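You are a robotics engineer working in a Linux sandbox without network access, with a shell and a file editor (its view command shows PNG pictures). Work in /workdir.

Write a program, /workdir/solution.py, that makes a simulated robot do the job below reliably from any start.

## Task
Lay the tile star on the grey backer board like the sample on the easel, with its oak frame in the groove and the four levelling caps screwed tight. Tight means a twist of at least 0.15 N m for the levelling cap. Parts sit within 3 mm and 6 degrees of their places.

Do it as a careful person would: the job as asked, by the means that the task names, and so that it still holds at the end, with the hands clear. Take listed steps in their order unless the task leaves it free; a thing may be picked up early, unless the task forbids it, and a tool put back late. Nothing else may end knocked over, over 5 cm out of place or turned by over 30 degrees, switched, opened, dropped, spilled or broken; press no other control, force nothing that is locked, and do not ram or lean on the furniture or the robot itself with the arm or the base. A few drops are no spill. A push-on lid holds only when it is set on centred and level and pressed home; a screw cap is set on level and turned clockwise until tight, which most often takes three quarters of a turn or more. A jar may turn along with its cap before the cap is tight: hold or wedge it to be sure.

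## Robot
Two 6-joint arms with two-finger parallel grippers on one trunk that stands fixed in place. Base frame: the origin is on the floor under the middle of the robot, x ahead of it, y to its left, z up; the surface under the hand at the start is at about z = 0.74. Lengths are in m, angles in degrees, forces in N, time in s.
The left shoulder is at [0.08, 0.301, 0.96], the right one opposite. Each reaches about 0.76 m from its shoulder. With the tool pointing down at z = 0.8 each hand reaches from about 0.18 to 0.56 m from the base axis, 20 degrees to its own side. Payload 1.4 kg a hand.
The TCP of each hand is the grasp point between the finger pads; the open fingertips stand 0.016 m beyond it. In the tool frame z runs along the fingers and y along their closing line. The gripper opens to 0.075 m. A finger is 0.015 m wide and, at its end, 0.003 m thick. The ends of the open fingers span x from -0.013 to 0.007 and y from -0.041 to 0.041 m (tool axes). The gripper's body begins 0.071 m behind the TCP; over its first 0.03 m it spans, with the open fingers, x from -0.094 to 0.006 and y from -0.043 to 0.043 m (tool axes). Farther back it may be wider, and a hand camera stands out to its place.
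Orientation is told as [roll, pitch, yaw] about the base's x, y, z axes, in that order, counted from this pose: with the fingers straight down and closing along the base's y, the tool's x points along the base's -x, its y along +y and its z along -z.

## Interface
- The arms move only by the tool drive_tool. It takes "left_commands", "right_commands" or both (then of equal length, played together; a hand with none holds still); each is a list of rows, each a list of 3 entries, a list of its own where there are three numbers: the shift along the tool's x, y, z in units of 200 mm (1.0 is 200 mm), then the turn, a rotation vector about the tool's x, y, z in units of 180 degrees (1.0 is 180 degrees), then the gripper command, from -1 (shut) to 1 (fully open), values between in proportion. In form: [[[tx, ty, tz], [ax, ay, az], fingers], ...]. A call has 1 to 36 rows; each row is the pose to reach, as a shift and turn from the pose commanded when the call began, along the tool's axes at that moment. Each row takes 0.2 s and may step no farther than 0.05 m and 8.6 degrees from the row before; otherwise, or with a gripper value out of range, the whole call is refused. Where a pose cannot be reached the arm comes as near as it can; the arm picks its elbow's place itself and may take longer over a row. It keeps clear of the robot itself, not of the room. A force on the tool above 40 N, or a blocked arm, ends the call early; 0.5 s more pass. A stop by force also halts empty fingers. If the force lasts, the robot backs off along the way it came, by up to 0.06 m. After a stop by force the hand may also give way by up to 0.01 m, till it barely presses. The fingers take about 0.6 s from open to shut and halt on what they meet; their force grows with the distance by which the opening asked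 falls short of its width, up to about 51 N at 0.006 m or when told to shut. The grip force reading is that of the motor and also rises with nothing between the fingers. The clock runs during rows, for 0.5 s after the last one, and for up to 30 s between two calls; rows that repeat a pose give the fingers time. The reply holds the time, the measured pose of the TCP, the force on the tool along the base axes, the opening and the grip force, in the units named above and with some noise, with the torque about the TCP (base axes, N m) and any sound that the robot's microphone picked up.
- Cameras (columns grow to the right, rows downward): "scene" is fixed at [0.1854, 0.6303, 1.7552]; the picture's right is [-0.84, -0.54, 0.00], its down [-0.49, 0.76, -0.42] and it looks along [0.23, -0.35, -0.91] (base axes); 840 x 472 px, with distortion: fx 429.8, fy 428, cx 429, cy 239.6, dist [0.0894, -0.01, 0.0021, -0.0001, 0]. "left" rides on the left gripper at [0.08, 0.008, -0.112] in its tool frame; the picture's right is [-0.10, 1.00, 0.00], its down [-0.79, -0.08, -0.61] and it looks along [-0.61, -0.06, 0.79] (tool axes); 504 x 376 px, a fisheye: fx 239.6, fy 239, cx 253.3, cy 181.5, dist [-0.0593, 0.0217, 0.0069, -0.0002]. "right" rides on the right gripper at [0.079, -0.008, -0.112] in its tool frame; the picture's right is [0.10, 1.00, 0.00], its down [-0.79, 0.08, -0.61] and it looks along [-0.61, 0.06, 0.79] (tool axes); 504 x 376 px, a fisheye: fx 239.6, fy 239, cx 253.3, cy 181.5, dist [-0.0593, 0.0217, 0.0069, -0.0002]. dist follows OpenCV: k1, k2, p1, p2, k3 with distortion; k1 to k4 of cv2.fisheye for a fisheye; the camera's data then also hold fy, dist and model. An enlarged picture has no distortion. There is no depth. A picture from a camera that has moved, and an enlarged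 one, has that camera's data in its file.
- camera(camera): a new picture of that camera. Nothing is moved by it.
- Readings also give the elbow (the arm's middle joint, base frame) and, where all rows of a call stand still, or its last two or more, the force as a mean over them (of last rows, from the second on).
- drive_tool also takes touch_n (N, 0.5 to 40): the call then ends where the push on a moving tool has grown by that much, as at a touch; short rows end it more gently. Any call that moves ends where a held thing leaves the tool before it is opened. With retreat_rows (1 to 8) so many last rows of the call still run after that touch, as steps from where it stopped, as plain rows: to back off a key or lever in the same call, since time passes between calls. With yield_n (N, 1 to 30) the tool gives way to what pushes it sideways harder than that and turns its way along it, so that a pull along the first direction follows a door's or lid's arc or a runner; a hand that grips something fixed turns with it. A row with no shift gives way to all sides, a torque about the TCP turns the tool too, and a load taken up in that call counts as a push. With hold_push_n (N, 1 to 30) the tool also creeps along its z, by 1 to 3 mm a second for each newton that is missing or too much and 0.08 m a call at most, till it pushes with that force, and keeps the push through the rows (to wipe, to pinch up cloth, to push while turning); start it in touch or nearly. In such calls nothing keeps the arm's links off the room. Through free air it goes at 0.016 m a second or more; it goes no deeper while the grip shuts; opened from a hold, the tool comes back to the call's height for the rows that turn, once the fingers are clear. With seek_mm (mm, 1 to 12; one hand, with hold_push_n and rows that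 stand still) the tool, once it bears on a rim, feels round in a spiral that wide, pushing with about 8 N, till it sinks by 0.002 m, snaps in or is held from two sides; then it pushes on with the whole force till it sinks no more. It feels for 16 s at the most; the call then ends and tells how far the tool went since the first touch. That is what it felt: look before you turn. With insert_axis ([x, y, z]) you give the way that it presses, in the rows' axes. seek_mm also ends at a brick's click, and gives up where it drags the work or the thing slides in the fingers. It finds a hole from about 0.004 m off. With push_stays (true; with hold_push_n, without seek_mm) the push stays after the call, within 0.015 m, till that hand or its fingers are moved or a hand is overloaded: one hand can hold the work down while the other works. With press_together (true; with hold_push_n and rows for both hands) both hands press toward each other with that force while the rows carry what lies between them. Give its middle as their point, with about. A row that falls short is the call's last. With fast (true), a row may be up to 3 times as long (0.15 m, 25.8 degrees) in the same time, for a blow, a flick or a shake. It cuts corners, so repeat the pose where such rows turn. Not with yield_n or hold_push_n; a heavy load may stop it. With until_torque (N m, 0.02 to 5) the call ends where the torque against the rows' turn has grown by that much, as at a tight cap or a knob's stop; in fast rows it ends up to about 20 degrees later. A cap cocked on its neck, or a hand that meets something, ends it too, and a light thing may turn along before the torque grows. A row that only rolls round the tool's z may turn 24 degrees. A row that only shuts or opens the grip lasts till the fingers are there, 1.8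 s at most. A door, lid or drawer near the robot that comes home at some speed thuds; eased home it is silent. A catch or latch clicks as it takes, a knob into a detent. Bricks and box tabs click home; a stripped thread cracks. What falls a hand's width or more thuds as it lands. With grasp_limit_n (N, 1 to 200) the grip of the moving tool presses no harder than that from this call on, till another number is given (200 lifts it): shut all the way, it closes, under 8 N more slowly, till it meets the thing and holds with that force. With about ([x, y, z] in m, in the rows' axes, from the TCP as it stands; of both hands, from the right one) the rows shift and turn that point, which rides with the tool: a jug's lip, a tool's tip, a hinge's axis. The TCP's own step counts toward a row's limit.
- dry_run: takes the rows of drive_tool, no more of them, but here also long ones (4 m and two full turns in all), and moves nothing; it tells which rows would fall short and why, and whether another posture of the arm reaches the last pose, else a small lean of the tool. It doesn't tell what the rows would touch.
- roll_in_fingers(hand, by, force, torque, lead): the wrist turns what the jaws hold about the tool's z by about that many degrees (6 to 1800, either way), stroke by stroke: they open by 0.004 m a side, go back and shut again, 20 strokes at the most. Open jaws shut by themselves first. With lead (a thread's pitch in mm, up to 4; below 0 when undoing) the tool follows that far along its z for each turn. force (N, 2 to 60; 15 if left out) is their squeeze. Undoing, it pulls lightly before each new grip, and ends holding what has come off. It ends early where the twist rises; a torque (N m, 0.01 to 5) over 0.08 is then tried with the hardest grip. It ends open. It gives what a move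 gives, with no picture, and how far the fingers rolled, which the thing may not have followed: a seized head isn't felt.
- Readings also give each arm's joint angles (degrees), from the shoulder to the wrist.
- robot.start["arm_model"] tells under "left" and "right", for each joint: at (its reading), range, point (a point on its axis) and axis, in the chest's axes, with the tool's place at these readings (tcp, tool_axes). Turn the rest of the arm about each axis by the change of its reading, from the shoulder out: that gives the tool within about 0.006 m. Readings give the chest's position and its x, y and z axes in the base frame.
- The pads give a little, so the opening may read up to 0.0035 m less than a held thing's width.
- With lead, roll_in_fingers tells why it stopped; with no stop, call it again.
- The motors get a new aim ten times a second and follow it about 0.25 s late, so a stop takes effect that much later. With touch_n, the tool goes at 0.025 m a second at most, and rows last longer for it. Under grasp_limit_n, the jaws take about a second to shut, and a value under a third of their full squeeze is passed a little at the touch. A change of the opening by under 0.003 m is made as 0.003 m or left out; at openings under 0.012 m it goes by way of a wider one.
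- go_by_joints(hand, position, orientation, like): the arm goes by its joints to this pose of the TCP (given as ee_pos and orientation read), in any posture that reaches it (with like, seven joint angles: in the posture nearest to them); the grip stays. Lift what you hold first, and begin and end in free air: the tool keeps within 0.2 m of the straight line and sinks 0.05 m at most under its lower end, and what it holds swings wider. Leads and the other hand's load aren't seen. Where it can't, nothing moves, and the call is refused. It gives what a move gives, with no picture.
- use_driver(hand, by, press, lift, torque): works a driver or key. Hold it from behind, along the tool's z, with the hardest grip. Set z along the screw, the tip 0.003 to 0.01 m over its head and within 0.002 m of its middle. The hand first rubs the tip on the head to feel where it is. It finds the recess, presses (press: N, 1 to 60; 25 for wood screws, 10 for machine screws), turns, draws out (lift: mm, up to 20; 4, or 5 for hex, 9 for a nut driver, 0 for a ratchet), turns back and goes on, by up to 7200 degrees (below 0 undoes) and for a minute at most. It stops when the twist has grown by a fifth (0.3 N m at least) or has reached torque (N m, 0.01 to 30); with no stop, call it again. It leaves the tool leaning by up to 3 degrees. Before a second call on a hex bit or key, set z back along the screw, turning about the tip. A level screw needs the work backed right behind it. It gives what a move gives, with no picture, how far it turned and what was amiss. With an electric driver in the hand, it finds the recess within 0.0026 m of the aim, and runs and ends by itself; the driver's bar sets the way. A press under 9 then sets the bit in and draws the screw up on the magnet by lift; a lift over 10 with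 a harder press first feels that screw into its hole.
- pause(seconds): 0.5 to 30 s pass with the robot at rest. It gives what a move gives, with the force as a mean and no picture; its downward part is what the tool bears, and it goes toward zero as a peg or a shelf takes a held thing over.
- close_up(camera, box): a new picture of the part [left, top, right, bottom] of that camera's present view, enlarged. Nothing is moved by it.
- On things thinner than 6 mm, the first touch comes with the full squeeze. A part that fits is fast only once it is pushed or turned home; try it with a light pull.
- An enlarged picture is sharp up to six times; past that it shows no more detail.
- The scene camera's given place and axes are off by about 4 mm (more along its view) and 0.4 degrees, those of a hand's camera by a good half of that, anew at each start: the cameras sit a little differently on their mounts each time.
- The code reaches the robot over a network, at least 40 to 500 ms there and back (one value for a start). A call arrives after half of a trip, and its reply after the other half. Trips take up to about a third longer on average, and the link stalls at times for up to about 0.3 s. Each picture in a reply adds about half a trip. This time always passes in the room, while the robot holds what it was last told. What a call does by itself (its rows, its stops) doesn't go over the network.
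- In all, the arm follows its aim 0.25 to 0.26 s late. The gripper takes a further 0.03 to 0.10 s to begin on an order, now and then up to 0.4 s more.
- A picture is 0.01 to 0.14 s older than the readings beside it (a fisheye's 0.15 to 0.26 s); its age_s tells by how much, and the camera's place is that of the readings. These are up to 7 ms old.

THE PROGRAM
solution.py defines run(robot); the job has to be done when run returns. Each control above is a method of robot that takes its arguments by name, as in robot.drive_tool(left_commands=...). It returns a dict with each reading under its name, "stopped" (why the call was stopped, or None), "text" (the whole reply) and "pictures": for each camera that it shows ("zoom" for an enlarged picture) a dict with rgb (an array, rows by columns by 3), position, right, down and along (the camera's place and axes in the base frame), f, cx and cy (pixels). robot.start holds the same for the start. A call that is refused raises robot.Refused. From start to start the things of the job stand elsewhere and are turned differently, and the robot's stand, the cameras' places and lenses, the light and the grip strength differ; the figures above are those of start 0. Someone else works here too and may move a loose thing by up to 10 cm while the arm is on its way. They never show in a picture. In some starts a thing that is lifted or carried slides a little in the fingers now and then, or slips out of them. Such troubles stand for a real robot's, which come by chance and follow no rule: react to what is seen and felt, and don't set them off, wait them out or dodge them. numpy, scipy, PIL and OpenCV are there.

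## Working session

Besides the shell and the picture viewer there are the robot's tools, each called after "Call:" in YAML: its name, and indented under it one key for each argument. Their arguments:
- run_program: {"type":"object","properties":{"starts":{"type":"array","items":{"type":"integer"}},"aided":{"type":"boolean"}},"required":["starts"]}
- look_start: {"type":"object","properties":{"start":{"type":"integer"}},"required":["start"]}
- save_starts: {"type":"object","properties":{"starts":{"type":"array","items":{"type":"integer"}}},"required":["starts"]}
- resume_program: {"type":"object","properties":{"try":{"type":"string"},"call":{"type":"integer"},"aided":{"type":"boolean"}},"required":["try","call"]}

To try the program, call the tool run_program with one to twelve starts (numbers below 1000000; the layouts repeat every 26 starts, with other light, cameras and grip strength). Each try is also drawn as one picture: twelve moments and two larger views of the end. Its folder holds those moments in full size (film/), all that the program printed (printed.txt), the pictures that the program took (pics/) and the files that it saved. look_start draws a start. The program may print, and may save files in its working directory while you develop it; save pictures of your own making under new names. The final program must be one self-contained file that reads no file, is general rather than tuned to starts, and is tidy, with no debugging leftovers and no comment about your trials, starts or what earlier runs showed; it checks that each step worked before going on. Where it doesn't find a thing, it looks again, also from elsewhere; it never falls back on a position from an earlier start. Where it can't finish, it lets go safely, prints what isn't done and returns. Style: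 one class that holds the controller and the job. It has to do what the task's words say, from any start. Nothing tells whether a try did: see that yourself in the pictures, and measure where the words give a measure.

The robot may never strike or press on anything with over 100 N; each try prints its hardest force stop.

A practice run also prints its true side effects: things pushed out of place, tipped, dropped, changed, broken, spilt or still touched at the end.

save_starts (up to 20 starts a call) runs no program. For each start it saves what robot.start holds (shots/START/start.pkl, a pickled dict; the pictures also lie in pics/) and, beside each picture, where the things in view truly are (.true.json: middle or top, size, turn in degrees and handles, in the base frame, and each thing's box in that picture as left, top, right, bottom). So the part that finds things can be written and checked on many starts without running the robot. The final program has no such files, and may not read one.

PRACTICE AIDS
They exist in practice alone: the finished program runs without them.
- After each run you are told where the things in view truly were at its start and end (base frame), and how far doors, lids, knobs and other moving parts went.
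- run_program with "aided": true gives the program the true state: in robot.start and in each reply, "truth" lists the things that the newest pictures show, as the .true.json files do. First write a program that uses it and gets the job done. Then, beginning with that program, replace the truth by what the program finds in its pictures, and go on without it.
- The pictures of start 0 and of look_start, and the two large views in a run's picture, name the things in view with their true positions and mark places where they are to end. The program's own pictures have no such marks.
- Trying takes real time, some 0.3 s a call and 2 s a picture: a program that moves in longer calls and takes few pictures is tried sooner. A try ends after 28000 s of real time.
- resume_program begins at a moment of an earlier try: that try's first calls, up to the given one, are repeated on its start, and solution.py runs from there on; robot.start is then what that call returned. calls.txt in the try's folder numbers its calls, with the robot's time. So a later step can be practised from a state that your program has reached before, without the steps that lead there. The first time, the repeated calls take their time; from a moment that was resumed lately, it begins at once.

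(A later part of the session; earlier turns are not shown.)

```bash
cd /workdir && cat src/c_see.py
```

```text
    # ---- Readings and calibration ----

    @staticmethod
    def tool_reading(reply, hand):
        turn = Rotation.from_euler("xyz", reply[hand + "_orientation"], degrees=True).as_matrix()
        return pose(turn @ DOWN, reply[hand + "_ee_pos"])

    @staticmethod
    def camera_reading(picture):
        axes = np.array([picture["right"], picture["down"], picture["along"]]).T
        return pose(Rotation.from_matrix(axes).as_matrix(), picture["position"])

    def joint_errors(self, hand, q, play):
        """How far the joints truly lie from their readings q."""
        error = self.arms[hand].error
        result = error[OFFSET] + error[SAG] * gravity_torques(*arm_chain(hand, q))
        result[0] -= error[PLAY] * play
        return result

    def true_chain(self, hand, q, play):
        points, axes, tool = arm_chain(hand, q + self.joint_errors(hand, q, play))
        base = self.arms[hand].error[BASE]
        return points + base, axes, shift(*base) @ tool

    def true_tool(self, hand):
        arm = self.arms[hand]
        return self.true_chain(hand, arm.q, arm.play)[2]

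    def true_mount(self, hand):
        arm = self.arms[hand]
        return from_twist(arm.error[MOUNT]) @ arm.mount

    def camera_of(self, view):
        return self.true_chain(view.hand, view.q, view.play)[2] @ self.true_mount(view.hand)

    def add_sighting(self, view, found, part=None):
        """Keep a fit of the board, or of a part on the table, for calibration."""
        information = found.information + np.diag(np.r_[[3.0] * 3, [0.05] * 3] ** -2)
        noise = np.linalg.inv(information) + np.diag(np.r_[[0.08 * DEG] * 3, [0.4 * MM] * 3] ** 2)
        self.sightings.append(SimpleNamespace(
            hand=view.hand, q=view.q, play=view.play, part=part, seen=inverse(self.camera_of(view)) @ found.pose,
            whiten=np.linalg.cholesky(np.linalg.inv(noise * (4 if part else 1))).T,
            load=gravity_torques(*arm_chain(view.hand, view.q))))

    def calibrate(self, rounds=3):
        """Fit both arms' errors, the board's pose and the parts' places to all sightings."""
        arms = list(self.arms.values())
        count = len(ERROR_USUAL)
        first = 2 * count
        for _ in range(rounds):
            firmness = np.r_[np.concatenate([arm.spread for arm in arms]),
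                             np.tile([0.05, 0.05, 0.03], 1 + len(self.parts))] ** -2
            normal, pull = np.diag(firmness), np.zeros(len(firmness))
            pull[:first] = np.concatenate([arm.error - arm.usual for arm in arms])
            pull *= firmness
            for sighting in self.sightings:
                points, axes, tool = self.true_chain(sighting.hand, sighting.q, sighting.play)
                seen = tool @ self.true_mount(sighting.hand) @ sighting.seen
                axes, points = np.r_[axes, tool[:3, :3].T], np.r_[points, [tool[:3, 3]] * 3]
                turns = np.c_[axes, np.cross(axes, seen[:3, 3] - points)]
                slides = np.c_[np.zeros((3, 3)), tool[:3, :3].T]
                effect = np.r_[turns, slides, turns[:6] * sighting.load[:, None], -sighting.play * turns[:1],
                               np.eye(6)[3:], -np.eye(6)[[3, 4, 2]]]
                effect = sighting.whiten @ np.c_[effect[:, :3] @ seen[:3, :3], effect[:, 3:] @ seen[:3, :3]].T
                due = sighting.part.pose if sighting.part else self.board
                miss = sighting.whiten @ to_twist(inverse(due) @ seen)
                sighting.miss = np.sqrt(np.mean(miss**2))
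                weight = 1 / (1 + (sighting.miss / 2) ** 2)
                number = sighting.part.number + 1 if sighting.part else 0
                unknowns = np.r_[count * list(SIDE).index(sighting.hand) + np.arange(count),
                                 first + 3 * number + np.arange(3)]
                normal[np.ix_(unknowns, unknowns)] += weight * effect.T @ effect
                pull[unknowns] += weight * effect.T @ miss
            step = -np.linalg.solve(normal, pull)
            for k, arm in enumerate(arms):
                arm.error += step[k * count:(k + 1) * count]
            moves = step[first:].reshape(-1, 3)
            self.board = flat(self.board[:2, 3] + moves[0, :2], TABLE + BED_HEIGHT, yaw_of(self.board) + moves[0, 2])
            for part, move in zip(self.parts, moves[1:]):
                part.pose = flat(part.pose[:2, 3] + move[:2], TABLE, yaw_of(part.pose) + move[2])

    # ---- Pictures ----

    def look(self, hand, box=WIDE_VIEW, margin=11):
        """Take an undistorted picture with a hand's camera, and mask the gripper in it."""
        picture = self.robot.close_up(camera=hand, box=box)["pictures"]["zoom"]
        arm = self.arms[hand]
        self.note_joints(hand, arm_joints(hand, self.camera_reading(picture) @ inverse(arm.mount))[0])
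        rgb = cv2.GaussianBlur(picture["rgb"].astype(np.float32), (0, 0), 0.7)
        view = SimpleNamespace(hand=hand, rgb=rgb * (100 / max(np.median(rgb[:len(rgb) * 2 // 3]), 30)),
                               f=picture["f"], centre=np.array([picture["cx"], picture["cy"]]),
                               q=arm.q, play=arm.play, free=np.ones(rgb.shape[:2], np.uint8))
        body = np.array(list(product((-0.094, 0.008), (-0.046, 0.046), (-0.06, -0.08))))
        for hull in [*finger_hulls(arm.opening), body]:
            corners = self.project(view, apply(inverse(self.true_mount(hand)), hull))
            cv2.fillConvexPoly(view.free, cv2.convexHull(np.clip(corners, -9000, 9000).astype(np.int32)), 0)
        view.free = cv2.erode(view.free, np.ones((margin, margin), np.uint8), borderValue=0)
        return view

    def note_joints(self, hand, q):
        """Take in new joint readings, and follow the play in the base joint."""
        arm = self.arms[hand]
        arm.play = float(np.clip(arm.play + (q[0] - arm.q[0]) / max(arm.error[PLAY], 0.02 * DEG), -1, 1))
        arm.q = q

    @staticmethod
    def project(view, points):
        """Pixels of points given in the camera's frame."""
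        return points[..., :2] / np.maximum(points[..., 2:], 0.004) * view.f + view.centre

    def in_sight(self, view, points, blocks=()):
        """Which points of the room show in a view."""
        camera = self.camera_of(view)
        local = apply(inverse(camera), points)
        column, row = np.clip(self.project(view, local), 0, np.array(view.free.shape[::-1]) - 1).astype(int).T
        return (view.free[row, column] > 0) & (local[:, 2] > 0.03) & ~hidden(points, camera[:3, 3], blocks)

    def fit(self, view, edges, guess, spread, blocks=(), reach=4 * MM):
        """Lay a thing's edges on those of the picture, starting from a guess of its pose.

        The spread says how far each turn and shift may be off, and reach how far to seek each edge.
        The score is near 1 where all edges in sight were found.
        """
        camera = self.camera_of(view)
        eye = apply(inverse(guess), camera[:3, 3]) - edges[:, 0]
        facing = np.einsum("nfk,nk->nf", edges[:, 2:], unit(eye)).max(1) > 0.1
        shown = facing & self.in_sight(view, apply(guess, edges[:, 0]), blocks)
        result = SimpleNamespace(pose=guess, score=0.0, share=shown.sum() / max(facing.sum(), 1),
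                                 information=np.zeros((6, 6)))
        if shown.sum() < 10:
            return result
        points, tangents = edges[shown, 0], edges[shown, 1]
        firmness = np.diag(np.asarray(spread, float) ** -2)
        twist = np.zeros(6)
        width = max(reach * view.f / np.median(np.linalg.norm(eye[shown], axis=1)) / 2, 1.0)
        for width in (width, max(width / 2, 1.0), max(width / 5, 0.8)):
            frame = inverse(camera) @ guess @ from_twist(twist)
            local = apply(frame, points)
            pixels = self.project(view, local)
            along = unit(self.project(view, apply(frame, points + tangents * MM)) - pixels)
            across = along[:, ::-1] * [1, -1]
            offsets, strength = self.edge_peaks(view, pixels, along, across, 2.5 * width + 1)
            slope = np.c_[across, -(across * local[:, :2]).sum(1) / local[:, 2]] * view.f / local[:, 2:]
            slope = slope @ frame[:3, :3]
            effect = np.c_[np.cross(points, slope), slope]
            step = np.zeros(6)
            for blur in np.geomspace(width, max(width / 2.5, 0.6), 8):
                belief = strength**2 * np.exp(-0.5 * ((offsets - (effect @ step)[:, None]) / blur) ** 2)
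                total = belief.sum(1) + 1e-9
                weight = total / (total + 0.08) / (0.6 + 0.5 * blur) ** 2
                information = effect.T * weight @ effect
                due = (belief * offsets).sum(1) / total
                step = np.linalg.solve(information + firmness, effect.T @ (weight * due) - firmness @ twist)
            twist = to_twist(from_twist(twist) @ from_twist(step))
        result.pose, result.information = guess @ from_twist(twist), information
        result.score = (strength * np.exp(-0.5 * (offsets - (effect @ step)[:, None]) ** 2)).max(1).mean()
        return result

    def refine(self, view, edges, guess, spread, blocks=(), reaches=(4 * MM, 1.5 * MM)):
        """Fit again and again, seeking the edges ever nearer."""
        for reach in reaches:
            found = self.fit(view, edges, guess, spread, blocks, reach)
            guess = found.pose
        return found

    @staticmethod
    def edge_peaks(view, pixels, along, across, reach):
        """The places and strengths (0 to 1) of the picture's edges on short lines across the given pixels."""
        steps = np.arange(-np.ceil(reach) - 1, np.ceil(reach) + 1.1, 0.5)
        lines = pixels[:, None] + across[:, None] * steps[:, None]
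        colours = sum(cv2.remap(view.rgb, (lines + along[:, None] * k).astype(np.float32), None, cv2.INTER_LINEAR,
                                borderMode=cv2.BORDER_REPLICATE) for k in range(-3, 4)) / 7
        change = np.linalg.norm(colours[:, 2:] - colours[:, :-2], axis=2)
        before, here, after = change[:, :-2], change[:, 1:-1], change[:, 2:]
        peak = (here > before) & (here >= after)
        offsets = steps[2:-2] + 0.25 * (after - before) / np.maximum(2 * here - before - after, 1e-6) * peak
        return offsets, peak * here**2 / (here**2 + 5.0**2)

    def plan_view(self, view, z, centre, half, cell=2 * MM, blocks=()):
        """The picture as seen from straight above on the level z: colours, where they hold, and each cell's place."""
        steps = np.arange(-half, half, cell)
        places = np.dstack([*np.meshgrid(centre[0] + steps, centre[1] + steps), np.full((len(steps),) * 2, z)])
        local = apply(inverse(self.camera_of(view)), places)
        pixels = self.project(view, local).astype(np.float32)
        valid = (cv2.remap(view.free, pixels, None, cv2.INTER_NEAREST) > 0) & (local[..., 2] > 0.03)
        valid &= np.linalg.norm(local, axis=2) < 0.6
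        valid[valid] = ~hidden(places[valid], self.camera_of(view)[:3, 3], blocks)
        return SimpleNamespace(rgb=cv2.remap(view.rgb, pixels, None, cv2.INTER_LINEAR), valid=valid,
                               places=places, cell=cell)

    @staticmethod
    def peaks(scores, apart, floor, count):
        """The cells of the highest peaks of a map."""
        size = 2 * int(apart) + 1
        tops = cv2.dilate(scores.astype(np.float32), np.ones((size, size), np.uint8))
        rows, columns = np.nonzero((scores.astype(np.float32) >= tops) & (scores > floor))
        cells = []
        for k in np.argsort(-scores[rows, columns]):
            if len(cells) < count and all(np.hypot(rows[k] - r, columns[k] - c) > apart for r, c in cells):
                cells.append((rows[k], columns[k]))
        return cells

    def match(self, plan, valid, layers, probes, floor, count):
        """The best poses on a plan. For each yaw, probes lists (layer, point): where each layer should be high."""
        margin = int(max(np.abs(point).max() for _, points in probes for _, point in points) / plan.cell) + 2
        layers = [np.pad((layer * valid).astype(np.float32), margin) for layer in layers]
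        size, valid = len(valid), np.pad(valid.astype(np.float32), margin)
        scores = []
        for _, points in probes:
            total, seen = np.zeros((2, size, size), np.float32)
            for layer, point in points:
                column, row = np.round(point[:2] / plan.cell).astype(int) + margin
                total += layers[layer][row:row + size, column:column + size]
                seen += valid[row:row + size, column:column + size]
            scores.append(total / np.maximum(seen, 0.8 * len(points)))
        best, turn = np.max(scores, 0), np.argmax(scores, 0)
        return [pose(rz(probes[turn[cell]][0]), plan.places[cell])
                for cell in self.peaks(best, 0.016 / plan.cell, floor, count)]

    def match_squares(self, plan, edges, floor, count, blur=1.0):
        """Likely poses, on the plan's level, of an outline that looks the same after a quarter turn."""
        rgb = cv2.GaussianBlur(plan.rgb, (0, 0), 0.7)
        dx, dy = (cv2.Sobel(rgb, -1, *order) / 8 for order in ((1, 0), (0, 1)))
        valid = cv2.erode(plan.valid.astype(np.uint8), np.ones((3, 3), np.uint8))
        changes = [np.linalg.norm(dx * np.sin(a) - dy * np.cos(a), axis=2) for a in np.arange(18) * 10 * DEG]
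        changes = [np.maximum(changes[k] - 1.5 * changes[k - 9], 0) for k in range(18)]
        layers = [cv2.GaussianBlur(change / (change + 4) * valid, (0, 0), blur) for change in changes]
        probes = [(yaw, [(round(np.arctan2(tangent[1], tangent[0]) / (10 * DEG)) % 18, point)
                         for point, tangent in edges[:, :2] @ rz(yaw).T]) for yaw in np.arange(-45, 45, 5) * DEG]
        return self.match(plan, valid, layers, probes, floor, count)

    def spot_board(self, view):
        """Seek the board in a view whose camera may be some degrees off. Gives the best fit."""
        ahead = apply(self.camera_of(view), [0, 0, 0.2])
        spread = [3 * DEG] * 3 + [20 * MM] * 3
        fits = [SimpleNamespace(score=0.0, share=0.0)]
        for rise in (-0.02, -0.007, 0.007, 0.02):
            plan = self.plan_view(view, TABLE + BED_HEIGHT + rise, ahead, 0.3, 3 * MM)
            for guess in self.match_squares(plan, EDGES["board"][::2], 0.05, 2, blur=1.3):
                fits.append(self.refine(view, EDGES["board"], guess, spread, reaches=(12 * MM, 5 * MM)))
        return max(fits, key=lambda found: found.score * min(found.share, 0.6))

    def fit_fingers(self, view):
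        """Pin the camera's place on its mount by the fingertips in its picture."""
        arm = self.arms[view.hand]
        view.free[:] = 1
        view.free = cv2.erode(view.free, np.ones((11, 11), np.uint8), borderValue=0)
        tool = self.true_chain(view.hand, view.q, view.play)[2]
        fits = [self.fit(view, EDGES["fingers"], tool @ shift(x), [0.05 * DEG] * 3 + [3 * MM] * 3, reach=2.5 * MM)
                for x in (0, -2 * MM, 2 * MM)]
< truncated lines 252-254 >
            arm.usual[MOUNT][3:], arm.spread[MOUNT][3:] = arm.error[MOUNT][3:], 0.3 * MM
            self.calibrate()
        return found.score > 0.7

    @staticmethod
    def redness(rgb):
        red, green, blue = np.moveaxis(rgb, -1, 0)
        return (red - 2 * green + blue) / (red + green + blue + 30)

    def spot_easel(self, view):
        """Seek the sample behind the board, by its cluster of red caps. Gives the best fit."""
        camera = self.camera_of(view)
        red = cv2.GaussianBlur(((self.redness(view.rgb) > 0.22) & (view.free > 0)).astype(np.float32), (0, 0), 20)
        fits = [SimpleNamespace(score=0.0)]
        for (row, column), behind in product(self.peaks(red, 30, 0.02, 3), np.arange(0.24, 0.42, 0.03)):
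            ray = camera[:3, :3] @ np.r_[([column, row] - view.centre) / view.f, 1]
            caps = camera[:3, 3] + ray * (self.board[0, 3] + behind - camera[0, 3]) / max(ray[0], 0.1)
            if abs(caps[2] - TABLE - SAMPLE_HEIGHT) > 0.06:
                continue
            for yaw in (-10 * DEG, 0, 10 * DEG):
                guess = pose(rz(yaw) @ ry(-SAMPLE_TILT), caps) @ shift(z=-0.025)
                fits.append(self.refine(view, EDGES["sample"], guess, [0.1, 0.05, 0.1, 0.02, 0.02, 0.02],
                                        reaches=(15 * MM, 6 * MM)))
        return max(fits, key=lambda found: found.score)

    def easel_blocks(self):
        if self.easel is None:
            return [block(self.board, (0.17, -0.17, -0.02), (0.45, 0.17, 0.3))]
        foot = pose(rz(yaw_of(self.easel)), [*self.easel[:2, 3], TABLE])
        return [block(self.easel, (-0.129, -0.131, -0.05), (0.129, 0.131, 0.023)),
                block(self.easel, (-0.05, -0.05, 0), (0.05, 0.05, 0.033)),
                block(foot, (-0.087, -0.142, 0), (0.12, 0.142, 0.03)),
                block(foot, (-0.055, -0.12, 0), (0.11, 0.12, 0.06))]

    def board_block(self):
        return block(self.board, (-0.125, -0.125, -BED_HEIGHT), (0.125, 0.125, 0))

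    @staticmethod
    def read_tile(plan, guess):
        """Tell a tile's kind and turn from its pattern. Gives the kind, the pose and how clear the pattern is."""
        x, y = np.meshgrid(*[np.arange(-24, 25, 3.0)] * 2)
        inside = {"blue": (28 - x - 2 * np.abs(y)) / 2.24, "green": (x + y) / 1.41}
        readings = []
        for (kind, depth), quarter in product(inside.items(), range(4)):
            frame = guess @ pose(rz(quarter * np.pi / 2))
            cells = ((apply(frame, np.dstack([x, y, 0 * x]) * MM) - plan.places[0, 0]) / plan.cell).astype(np.float32)
            colours = np.log(cv2.remap(plan.rgb, cells[..., 0], cells[..., 1], cv2.INTER_LINEAR) + 8)
            valid = cv2.remap(plan.valid.astype(np.uint8), cells[..., 0], cells[..., 1], cv2.INTER_NEAREST) > 0
            tinted, white = colours[(depth > 3) & valid], colours[(depth < -3) & valid]
            if min(len(tinted), len(white)) > 20:
                red, green, blue = tinted.mean(0) - white.mean(0)
                hue = blue - green if kind == "blue" else green - blue
                clear = -red / (tinted[:, 0].std() + white[:, 0].std() + 0.03)
                readings.append((clear if hue > 0 and green > red else 0.0, kind, frame))
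        return max(readings, key=lambda reading: reading[0], default=(0.0, None, None))

    def spot_parts(self, view, level):
        """All parts that a view shows on a level: that of the table or that of the board."""
        fixed, centre, half = self.easel_blocks(), self.board[:3, 3], 0.2
        if level == TABLE:
            fixed.append(self.board_block())
            centre, half = apply(self.true_chain(view.hand, view.q, view.play)[2], [0, 0, 0.24]), 0.32
        low, top = (self.plan_view(view, level + rise, centre, half, blocks=fixed) for rise in (3 * MM, 21 * MM))
        if low.valid.sum() < 200:
            return []
        guesses = []
        plan = self.plan_view(view, level + 10 * MM, centre, half, blocks=fixed)
        for guess in self.match_squares(plan, outline(rectangle(28, 28, 0), 8 * MM), 0.25, 12):
            clear, kind, frame = self.read_tile(plan, guess)
            if clear > 1.0:
                guesses.append((kind, frame))
        both = low.valid & top.valid
        red = np.minimum(self.redness(low.rgb), self.redness(top.rgb))
        for cell in self.peaks(cv2.GaussianBlur(((red > 0.15) & both).astype(np.float32), (0, 0), 4), 10, 0.3, 5):
            guesses.append(("cap", shift(*low.places[cell])))
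        warmth = [np.log((each.rgb[..., 0] + 4) / (each.rgb[..., 1] + 4)) for each in (low, top)]
        oak = np.clip((np.minimum(*warmth) - np.median(warmth[0][low.valid]) - 0.05) / 0.08, 0, 1) * (red < 0.15)
        oak = cv2.GaussianBlur(oak.astype(np.float32), (0, 0), 1.2)
        probes = [(yaw, [(0, rz(yaw)[:, 0] * along * MM) for along in range(-90, 91, 9)]
                   + [(1, rz(yaw) @ point * MM) for point in product((-102, 102), (-1, 1), (0,))]
                   + [(1, rz(yaw) @ point * MM) for point in product((-60, 0, 60), (-14, 14), (0,))])
                  for yaw in np.arange(0, 180, 3) * DEG]
        guesses += [("strip", guess) for guess in self.match(low, both, [oak, 1 - oak], probes, 0.62, 6)]
        parts = []
        for kind, guess in guesses:
            guess = pose(guess[:3, :3], [*guess[:2, 3], level])
            others = [part_block(k, pose(g[:3, :3], [*g[:2, 3], level])) for k, g in guesses
                      if not self.same_place(kind, guess, g)]
            found = self.fit(view, EDGES[kind], guess, [1 * DEG, 1 * DEG, 4 * DEG, 5 * MM, 5 * MM, 2 * MM],
                             fixed + others)
            if found.score > GOOD_FIT[kind] and found.share > 0.55:
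                found.kind = kind
                found.quality = found.score**2 * found.share / np.linalg.norm(self.camera_of(view)[:3, 3] - guess[:3, 3])
                parts.append(found)
        parts.sort(key=lambda part: -part.quality)
        return [part for k, part in enumerate(parts)
                if not any(self.same_place(other.kind, other.pose, part.pose) for other in parts[:k])]

    @staticmethod
    def same_place(kind, frame, other):
        """Whether another pose lies within a part's footprint."""
        return np.all(np.abs((inverse(frame) @ other)[:2, 3]) < SIZE[kind][:2] / 2 + 4 * MM)

    @staticmethod
    def turned_like(kind, frame, other):
        """Of the poses in which a part looks the same, the one that is turned most like another."""
        turn = (yaw_of(other) - yaw_of(frame) + np.pi) % (2 * np.pi) - np.pi
        return {"cap": turn, "strip": np.pi * (abs(turn) > np.pi / 2)}.get(kind, 0.0)

    def loose(self, kind=None):
        return [part for part in self.parts if not part.placed and kind in (None, part.kind)]

    def list_parts(self, view, level=TABLE):
        """Pair each loose part that a view shows with its entry in the list, which is made where it is new."""
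        laid = [("blue", self.board)] + [(part.kind, part.pose) for part in self.parts if part.placed]
        pairs = []
        for found in self.spot_parts(view, level):
            def apart(part):
                offset = (inverse(part.pose) @ found.pose)[:2, 3]
                return np.linalg.norm(offset * [0.4 if part.kind == "strip" else 1, 1])

            on_board = np.abs((inverse(self.board) @ found.pose)[:2, 3]).max() < 0.125
            if on_board != (level > TABLE) or any(self.same_place(*each, found.pose) for each in laid):
                continue
            part = min(self.loose(found.kind), key=apart, default=None)
            if part is None or apart(part) > 0.028:
                part = SimpleNamespace(kind=found.kind, number=len(self.parts), placed=False, cleared=0,
                                       pose=flat(found.pose[:2, 3], level, yaw_of(found.pose)))
                self.parts.append(part)
            pairs.append((part, found))
        return pairs

    def survey_view(self, view):
        """Enter what a view shows of the table into the list of parts and into the calibration."""
        board = self.fit(view, EDGES["board"], self.board, [1 * DEG] * 3 + [5 * MM] * 3, reach=6 * MM)
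        if board.score > 0.75 and board.share > 0.5:
            self.add_sighting(view, board)
        for part, found in self.list_parts(view):
            turn = pose(rz(self.turned_like(part.kind, found.pose, part.pose)))
            spread = np.kron(np.eye(2), turn[:3, :3])
            found.pose, found.information = found.pose @ turn, spread.T @ found.information @ spread
            if part.kind == "cap":
                found.information[2], found.information[:, 2] = 0, 0
            self.add_sighting(view, found, part)
        self.calibrate()

    def sight_blocks(self, hand, *ignored):
        """What may hide an edge from a hand's camera."""
        held = self.arms[hand].held
        blocks = self.obstacles(held and held.part, *ignored)
        return blocks + [part_block(held.part.kind, self.true_tool(hand) @ held.pose)] if held else blocks

    def seek(self, view, edges, guess, spread, blocks, enough):
        """Fit a thing, also where it stands, or the camera does, up to a centimetre from where it is thought."""
        found = self.refine(view, edges, guess, spread, blocks)
        if found.score < enough:
            fits = [self.refine(view, edges, shift(*np.array(offset) * MM) @ guess, spread, blocks)
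                    for offset in product((-5, 0, 5), (-5, 0, 5), (-3, 3))]
            found = max([found, *fits], key=lambda fit: fit.score * min(fit.share / (found.share + 1e-9), 1))
        return self.refine(view, edges, found.pose, spread, blocks, (1.5 * MM,))

    def refit(self, view, part, guess=None):
        """Fit a level part that stands about where it is listed."""
        found = self.seek(view, EDGES[part.kind], part.pose if guess is None else guess,
                          [0.3 * DEG, 0.3 * DEG, 3 * DEG, 4 * MM, 4 * MM, 0.7 * MM], self.sight_blocks(view.hand, part),
                          GOOD_FIT[part.kind] + 0.1)
        found.pose = flat(found.pose[:2, 3], found.pose[2, 3], yaw_of(found.pose))
        found.good = found.score > GOOD_FIT[part.kind]
        return found

    def pattern_differs(self, view, kind, frame):
        """Whether a view clearly shows a tile of another kind or turn than this one."""
        if kind not in TILES:
            return False
        top = frame @ shift(z=SIZE[kind][2])
        clear, seen_kind, seen = self.read_tile(self.plan_view(view, top[2, 3], top[:2, 3], 0.05, 1 * MM), top)
        return clear > 1.5 and (seen_kind != kind or (inverse(top) @ seen)[0, 0] < 0.5)

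    def take_stock(self, view):
        """Bring the list of loose parts up to date with a view."""
        seen = []
        for level in (TABLE, self.board[2, 3]):
            for part, found in self.list_parts(view, level):
                part.pose = flat(found.pose[:2, 3], level, yaw_of(found.pose))
                seen.append(part)
        for part in self.loose():
            near = np.linalg.norm(self.camera_of(view)[:3, 3] - part.pose[:3, 3]) < 0.4
            if near and not any(part is other for other in seen):
                found = self.refit(view, part)
                if found.share > 0.7 and found.score < GOOD_FIT[part.kind] - 0.15:
                    self.forget(part)
        self.widen_extent()

    def widen_extent(self):
        """The tabletop is known to reach as far as things have stood on it."""
        points = [apply(inverse(self.board) @ part.pose, PART_POINTS[part.kind])[:, :2] for part in self.parts]
        points = np.concatenate([self.extent] + [each + rim for each in points for rim in (-8 * MM, 8 * MM)])
        self.extent = np.array([points.min(0), points.max(0)])

    def forget(self, part):
        self.parts = [other for other in self.parts if other is not part]

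    def fit_held(self, view):
        """Measure how the held part sits in the fingers: as it was taken, unless it has clearly slid.

        A picture says little about how deep a strip sits, so that is only tried in steps.
        """
        held = self.arms[view.hand].held
        kind, tool = held.part.kind, self.true_tool(view.hand)
        pads = shift(*apply(inverse(held.taken), [0, 0, 0.01]))
        edges, taken = moved_edges(inverse(pads), EDGES[kind]), tool @ held.taken @ pads
        closing = np.abs(held.taken[1, :3])
        firm = np.r_[[1 * DEG] * 3, (1.5 - 0.5 * closing) * MM]
        loose = np.r_[(1 + 4 * closing) * DEG, (4 - 3 * closing) * MM]
        if kind == "strip":
            firm, loose[5] = np.array([0.5 * DEG, 0.3 * DEG, 0.5 * DEG, 2 * MM, 1 * MM, 0.2 * MM]), 0.05 * MM
        found = stayed = self.fit(view, edges, taken, firm, reach=2.5 * MM)
        for drop, swing in product((0, 5 * MM), (0, 8 * DEG, -8 * DEG)):
            guess = shift(z=-drop) @ tool @ turned(ry(swing), np.array([0, 0, 0.01])) @ held.taken @ pads
            slid = self.refine(view, edges, guess, loose)
            slid.score -= 0.1 + 10 * drop
            if slid.score > found.score and slid.share > 0.7 * stayed.share:
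                found = slid
        self.robot.say('held', round(stayed.score, 2), round(found.score, 2), tw(inverse(taken) @ found.pose))
        good = found.score > GOOD_FIT[kind] - (0.1 if found is stayed else 0.2)
        if good:
            held.pose = inverse(tool) @ found.pose @ inverse(pads)
            held.taken = held.taken if found is stayed else held.pose
        return good

    def fit_laid(self, view, board, slot):
        """Fit a laid part, given the board's pose in this view. Also tells how far it lies from its place."""
        due = board @ inverse(self.board) @ slot.part.pose
        found = self.refit(view, slot.part, due)
        off = inverse(due) @ found.pose
        corners = np.zeros((1, 3)) if slot.kind == "cap" else FOOTPRINT[slot.kind]
        found.miss = np.linalg.norm(apply(off, corners) - corners, axis=1).max()
        found.pose = slot.part.pose @ off
        found.there = found.score > GOOD_FIT[slot.kind] - (0.2 if slot.kind in TILES else 0.0)
        found.in_place = found.there and found.miss < (7.5 if slot.kind in TILES else 4.5) * MM
        return found

    def fit_board(self, view):
        """The board's pose as this view shows it. Once they are framed, the tiles count as part of it."""
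        edges = [EDGES["board"]]
        if all(self.filled("strip", quarter) for quarter in range(4)):
            edges += [moved_edges(slot.frame, EDGES[slot.kind][::2])
                      for slot in self.slots if slot.part and slot.kind in TILES]
        found = self.seek(view, np.concatenate(edges), self.board, [0.25 * DEG] * 3 + [2 * MM] * 3,
                          self.sight_blocks(view.hand), 0.75)
        self.robot.say('board', round(found.score, 2), round(found.share, 2), tw(inverse(self.board) @ found.pose))
        return found.pose if found.score > 0.6 else self.board
```

```bash
cd /workdir && cat src/d_move.py src/f_start.py
```

```text
    # ---- Moving ----

    def take_reply(self, reply):
        for hand, arm in self.arms.items():
            self.note_joints(hand, arm_joints(hand, self.tool_reading(reply, hand))[0])
            arm.opening = reply[hand + "_opening"]
        return reply

    def motor_joints(self, hand, tool):
        """The joint readings at which the tool truly has this pose, apart from the base joint's play."""
        q = arm_joints(hand, shift(*-self.arms[hand].error[BASE]) @ tool)[0]
        return q - self.joint_errors(hand, q - self.arms[hand].error[OFFSET], 0.0)

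    def resync(self, hand):
        """Make the commanded pose, from which all rows count, a known one again."""
        arm = self.arms[hand]
        aim = arm_chain(hand, arm.q)[2]
        angles = Rotation.from_matrix(aim[:3, :3] @ DOWN).as_euler("xyz", degrees=True)
        try:
            reply = self.robot.go_by_joints(hand=hand, position=aim[:3, 3].tolist(), orientation=angles.tolist())
        except self.robot.Refused:
            return
        self.take_reply(reply)
        arm.aim, arm.in_sync = aim, True

    def send(self, hand, aims, grips=None, **options):
        """Play commanded poses as rows. Gives the last reply."""
        arm = self.arms[hand]
        rows, last = [], arm.aim
        for aim, grip in zip(aims, grips or [arm.grip] * len(aims)):
            step = to_twist(inverse(last) @ aim)
            count = int(max(np.linalg.norm(step[3:]) / 0.048, np.linalg.norm(step[:3]) / (8.3 * DEG))) + 1
            rows += [(last @ from_twist(step * k / count), grip) for k in range(1, count + 1)]
            last = aim
        for first in range(0, len(rows), 36):
            chunk = rows[first:first + 36]
            twists = [to_twist(inverse(arm.aim) @ aim) for aim, _ in chunk]
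            commands = [[(twist[3:] / 0.2).tolist(), (twist[:3] / np.pi).tolist(), float(grip)]
                        for twist, (_, grip) in zip(twists, chunk)]
            reply = self.take_reply(self.robot.drive_tool(**{hand + "_commands": commands}, **options))
            arm.aim, arm.grip = chunk[-1]
            if reply["stopped"] or "out of reach" in reply["text"]:
                arm.aim, arm.in_sync = arm_chain(hand, arm.q)[2], False
                break
        if arm.held and arm.opening < 4 * MM:
            self.forget(arm.held.part)
            self.doubts.append((self.true_tool(hand) @ arm.held.pose)[:3, 3])
            arm.held = None
            raise Setback("a part slipped out of the fingers")
        return reply

    def follow(self, hand, path, grips=None, springs=None, **options):
        """Lead the joints along a path, each commanded ahead by as much as friction and play hold it back.

        With springs, the joints are commanded farther by those angles, so that the tool presses.
        """
        arm = self.arms[hand]
        slack = arm.error[PLAY] * np.eye(6)[0]
        trend = arm.play * np.eye(6)[0]
        last, aims = arm.q - slack * trend, []
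        moved, droop = np.zeros((2, 6))
        if arm.held:
            centre = (self.true_chain(hand, path[-1], 0.0)[2] @ arm.held.pose)[:3, 3]
            droop = self.spring(hand, path[-1], centre, UP * WEIGHT[arm.held.part.kind])
        for q, spring in zip(path, springs or [0] * len(path)):
            trend = np.clip(trend + (q - last) / (0.03 * DEG), -1, 1)
            moved = np.clip(moved + (q - last) / (0.3 * FRICTION), -1, 1)
            aims.append(arm_chain(hand, q + slack * trend + FRICTION * moved + droop + spring)[2])
            last = q
        return self.send(hand, aims + aims[-1:], grips and grips + grips[-1:], **options)

    def swing(self, hand, goals, grip=None):
        """Move by the joints through true tool poses, easing in and out."""
        arm = self.arms[hand]
        if not arm.in_sync:
            self.resync(hand)
        path, last = [], arm.q
        for goal in goals:
            q = self.motor_joints(hand, goal)
            step = to_twist(inverse(arm_chain(hand, last)[2]) @ arm_chain(hand, q)[2])
            count = int(max(np.linalg.norm(step[3:]) / 0.03, np.abs(q - last).max() / (6 * DEG))) + 2
            shares = np.arange(1, count + 1) / count
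            path += [last + (q - last) * share for share in shares - np.sin(2 * np.pi * shares) / 9]
            last = q
        return self.follow(hand, path, grip is not None and [grip] * len(path) or None)

    def slide(self, hand, goals, pace=8 * MM, **options):
        """Move on straight lines through true tool poses, by the pace in each row."""
        path, last = [], self.true_tool(hand)
        for goal in goals:
            step = to_twist(inverse(last) @ goal)
            count = int(max(np.linalg.norm(step[3:]), 0.1 * np.linalg.norm(step[:3])) / pace) + 1
            path += [self.motor_joints(hand, last @ from_twist(step * k / count)) for k in range(1, count + 1)]
            last = goal
        return self.follow(hand, path, **options)

    def spring(self, hand, q, point, force, torque=0.0):
        """How far the joints must be commanded past q to exert a force at a point, and a torque about the vertical."""
        points, axes, _ = self.true_chain(hand, q, 0.0)
        return (np.cross(axes, point - points) @ force + axes[:, 2] * torque) / STIFFNESS

    def bear(self, hand, grip, steps, **options):
        """Lead a point of the hand through steps of (pose, force to exert, rows). The grip is the tool's pose in it."""
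        path, springs = [], []
        last, before = self.true_tool(hand) @ inverse(grip), np.zeros(3)
        for goal, force, rows in steps:
            step = to_twist(inverse(last) @ goal)
            for share in np.arange(1, rows + 1) / rows:
                frame = last @ from_twist(step * share)
                path.append(self.motor_joints(hand, frame @ grip))
                springs.append(self.spring(hand, path[-1], frame[:3, 3], before + (force - before) * share))
            last, before = goal, force
        return self.follow(hand, path, springs=springs, **options)

    def relax(self, hand):
        """Command the pose that the arm has got to, so that it stops pressing."""
        return self.send(hand, [arm_chain(hand, self.arms[hand].q)[2]] * 2)

    def set_fingers(self, hand, opening, **options):
        arm = self.arms[hand]
        return self.send(hand, [arm.aim] * 2, [2 * opening / OPEN - 1] * 2, **options)

    def bearing(self, hand, place):
        """The direction in which an arm reaches for a place."""
        return np.arctan2(place[1] - 0.3 * SIDE[hand], place[0] - 0.06)

    @staticmethod
    def tool_pose(place, yaw, lean=0.0, roll=0.0):
        """A tool that points down, its fingertips leaning ahead along the yaw and rolled about that line."""
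        return pose(rz(yaw) @ rx(roll) @ ry(-lean) @ DOWN, place)

    def ease(self, hand, tool):
        """How far a pose stays from the arm's limits, in metres of reach; below zero it is out of reach."""
        q, spare = arm_joints(hand, shift(*-self.arms[hand].error[BASE]) @ tool)
        q = q - self.arms[hand].error[OFFSET]
        return min(spare - 4 * MM, 0.2 * np.minimum(q - JOINT_LOW, JOINT_HIGH - q).min())

    def stance(self, hand, place, distance, spin=0.0, lean=0.0, roll=0.0):
        """A tool pose that points at a place from a distance, leaning more where reach calls for it."""
        for more in np.arange(0, 45, 5) * DEG:
            tool = self.tool_pose(place, self.bearing(hand, place) + spin * SIDE[hand], lean + more,
                                  roll * SIDE[hand]) @ shift(z=-distance)
            if self.ease(hand, tool) > 5 * MM:
                return tool
        return None

    def polar(self, hand, bearing, radius, z, lean=0.0):
        """A tool pose given from an arm's base, with the bearing counted outward."""
        yaw = bearing * SIDE[hand]
        return self.tool_pose([0.06 + radius * np.cos(yaw), 0.3 * SIDE[hand] + radius * np.sin(yaw), z], yaw, lean)

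    # ---- Getting to know the table ----

    def park(self, hand):
        goal = self.polar(hand, 35 * DEG, 0.31, 0.97)
        way = self.parts and self.route(hand, goal, self.arms[hand].opening)
        self.swing(hand, way or [goal])
        self.arms[hand].parked = True

    def find_board(self, hand):
        """Look about for the board, then calibrate the arm on it from several sides."""
        for bearing, radius, z in ((-30, 0.46, 0.95), (-42, 0.44, 0.98), (-18, 0.46, 0.98), (-30, 0.36, 1.0)):
            self.swing(hand, [self.polar(hand, bearing * DEG, radius, z, 8 * DEG)], grip=1.0)
            view = self.look(hand)
            found = self.spot_board(view)
            if found.score > 0.7:
                break
        else:
            raise Unfinished("the board was not found")
        if self.board is None:
            self.board = flat(found.pose[:2, 3], TABLE + BED_HEIGHT, yaw_of(found.pose))
        self.add_sighting(view, found)
        self.calibrate(5)
        target = self.board[:3, 3] - rz(self.bearing(hand, self.board[:3, 3]))[:, 0] * 0.03
        for distance, *angles in ((0.15, 35, 15, 0), (0.10, 60, 10, -15), (0.13, 5, 30, 15), (0.16, -25, 5, 10),
                                  (0.10, -55, 15, 0), (0.09, 0, 10, -15)):
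            tool = self.stance(hand, target, distance, *np.array(angles) * DEG)
            if tool is None:
                continue
            self.swing(hand, [tool])
            view = self.look(hand)
            found = self.fit(view, EDGES["board"], self.board, [2 * DEG] * 3 + [8 * MM] * 3, reach=10 * MM)
            if found.score < 0.7:
                found = self.spot_board(view)
            if found.score > 0.7:
                self.add_sighting(view, found)
                self.calibrate()
        self.fit_fingers(self.look(hand, FINGER_VIEW))

    def find_easel(self, hand):
        side = SIDE[hand]
        self.swing(hand, [self.tool_pose(self.board[:3, 3] + [-0.03, 0.08 * side, 0.2], -18 * DEG * side, 55 * DEG)])
        found = self.spot_easel(self.look(hand))
        if found.score > 0.7:
            self.easel = found.pose

    def get_ready(self):
        """Calibrate both arms and list all the parts."""
        for hand in sorted(SIDE, key=lambda hand: -abs(self.true_tool(hand)[1, 3])):
            self.park(hand)
        for hand in SIDE:
            self.find_board(hand)
            if self.easel is None:
                self.find_easel(hand)
            for bearing, radius, z, lean in SURVEY:
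                self.swing(hand, [self.polar(hand, bearing * DEG, radius, z, lean * DEG)])
                self.survey_view(self.look(hand))
            self.park(hand)
        self.widen_extent()

    def view_of(self, place, distance=0.16, spin=0.0):
        """Look at a place from above, with the arm that is nearer to it."""
        for hand in sorted(SIDE, key=lambda hand: -place[1] * SIDE[hand]):
            for lean in np.array([0, 20, 35]) * DEG:
                tool = self.stance(hand, place, distance, spin, lean)
                if tool is not None and self.clearance(hand, tool, OPEN, self.obstacles()) > 0.015:
                    self.go(hand, tool, OPEN)
                    return self.look(hand)
        raise Setback("a place cannot be looked at")

    def search(self, kind, distance):
        """Look over the whole table till a loose part of a kind turns up."""
        for hand, (bearing, radius, z, lean) in product(SIDE, SURVEY):
            if not self.loose(kind):
                self.go(hand, self.polar(hand, bearing * DEG, radius, z, lean * DEG) @ shift(z=-distance), OPEN)
                self.take_stock(self.look(hand))
```

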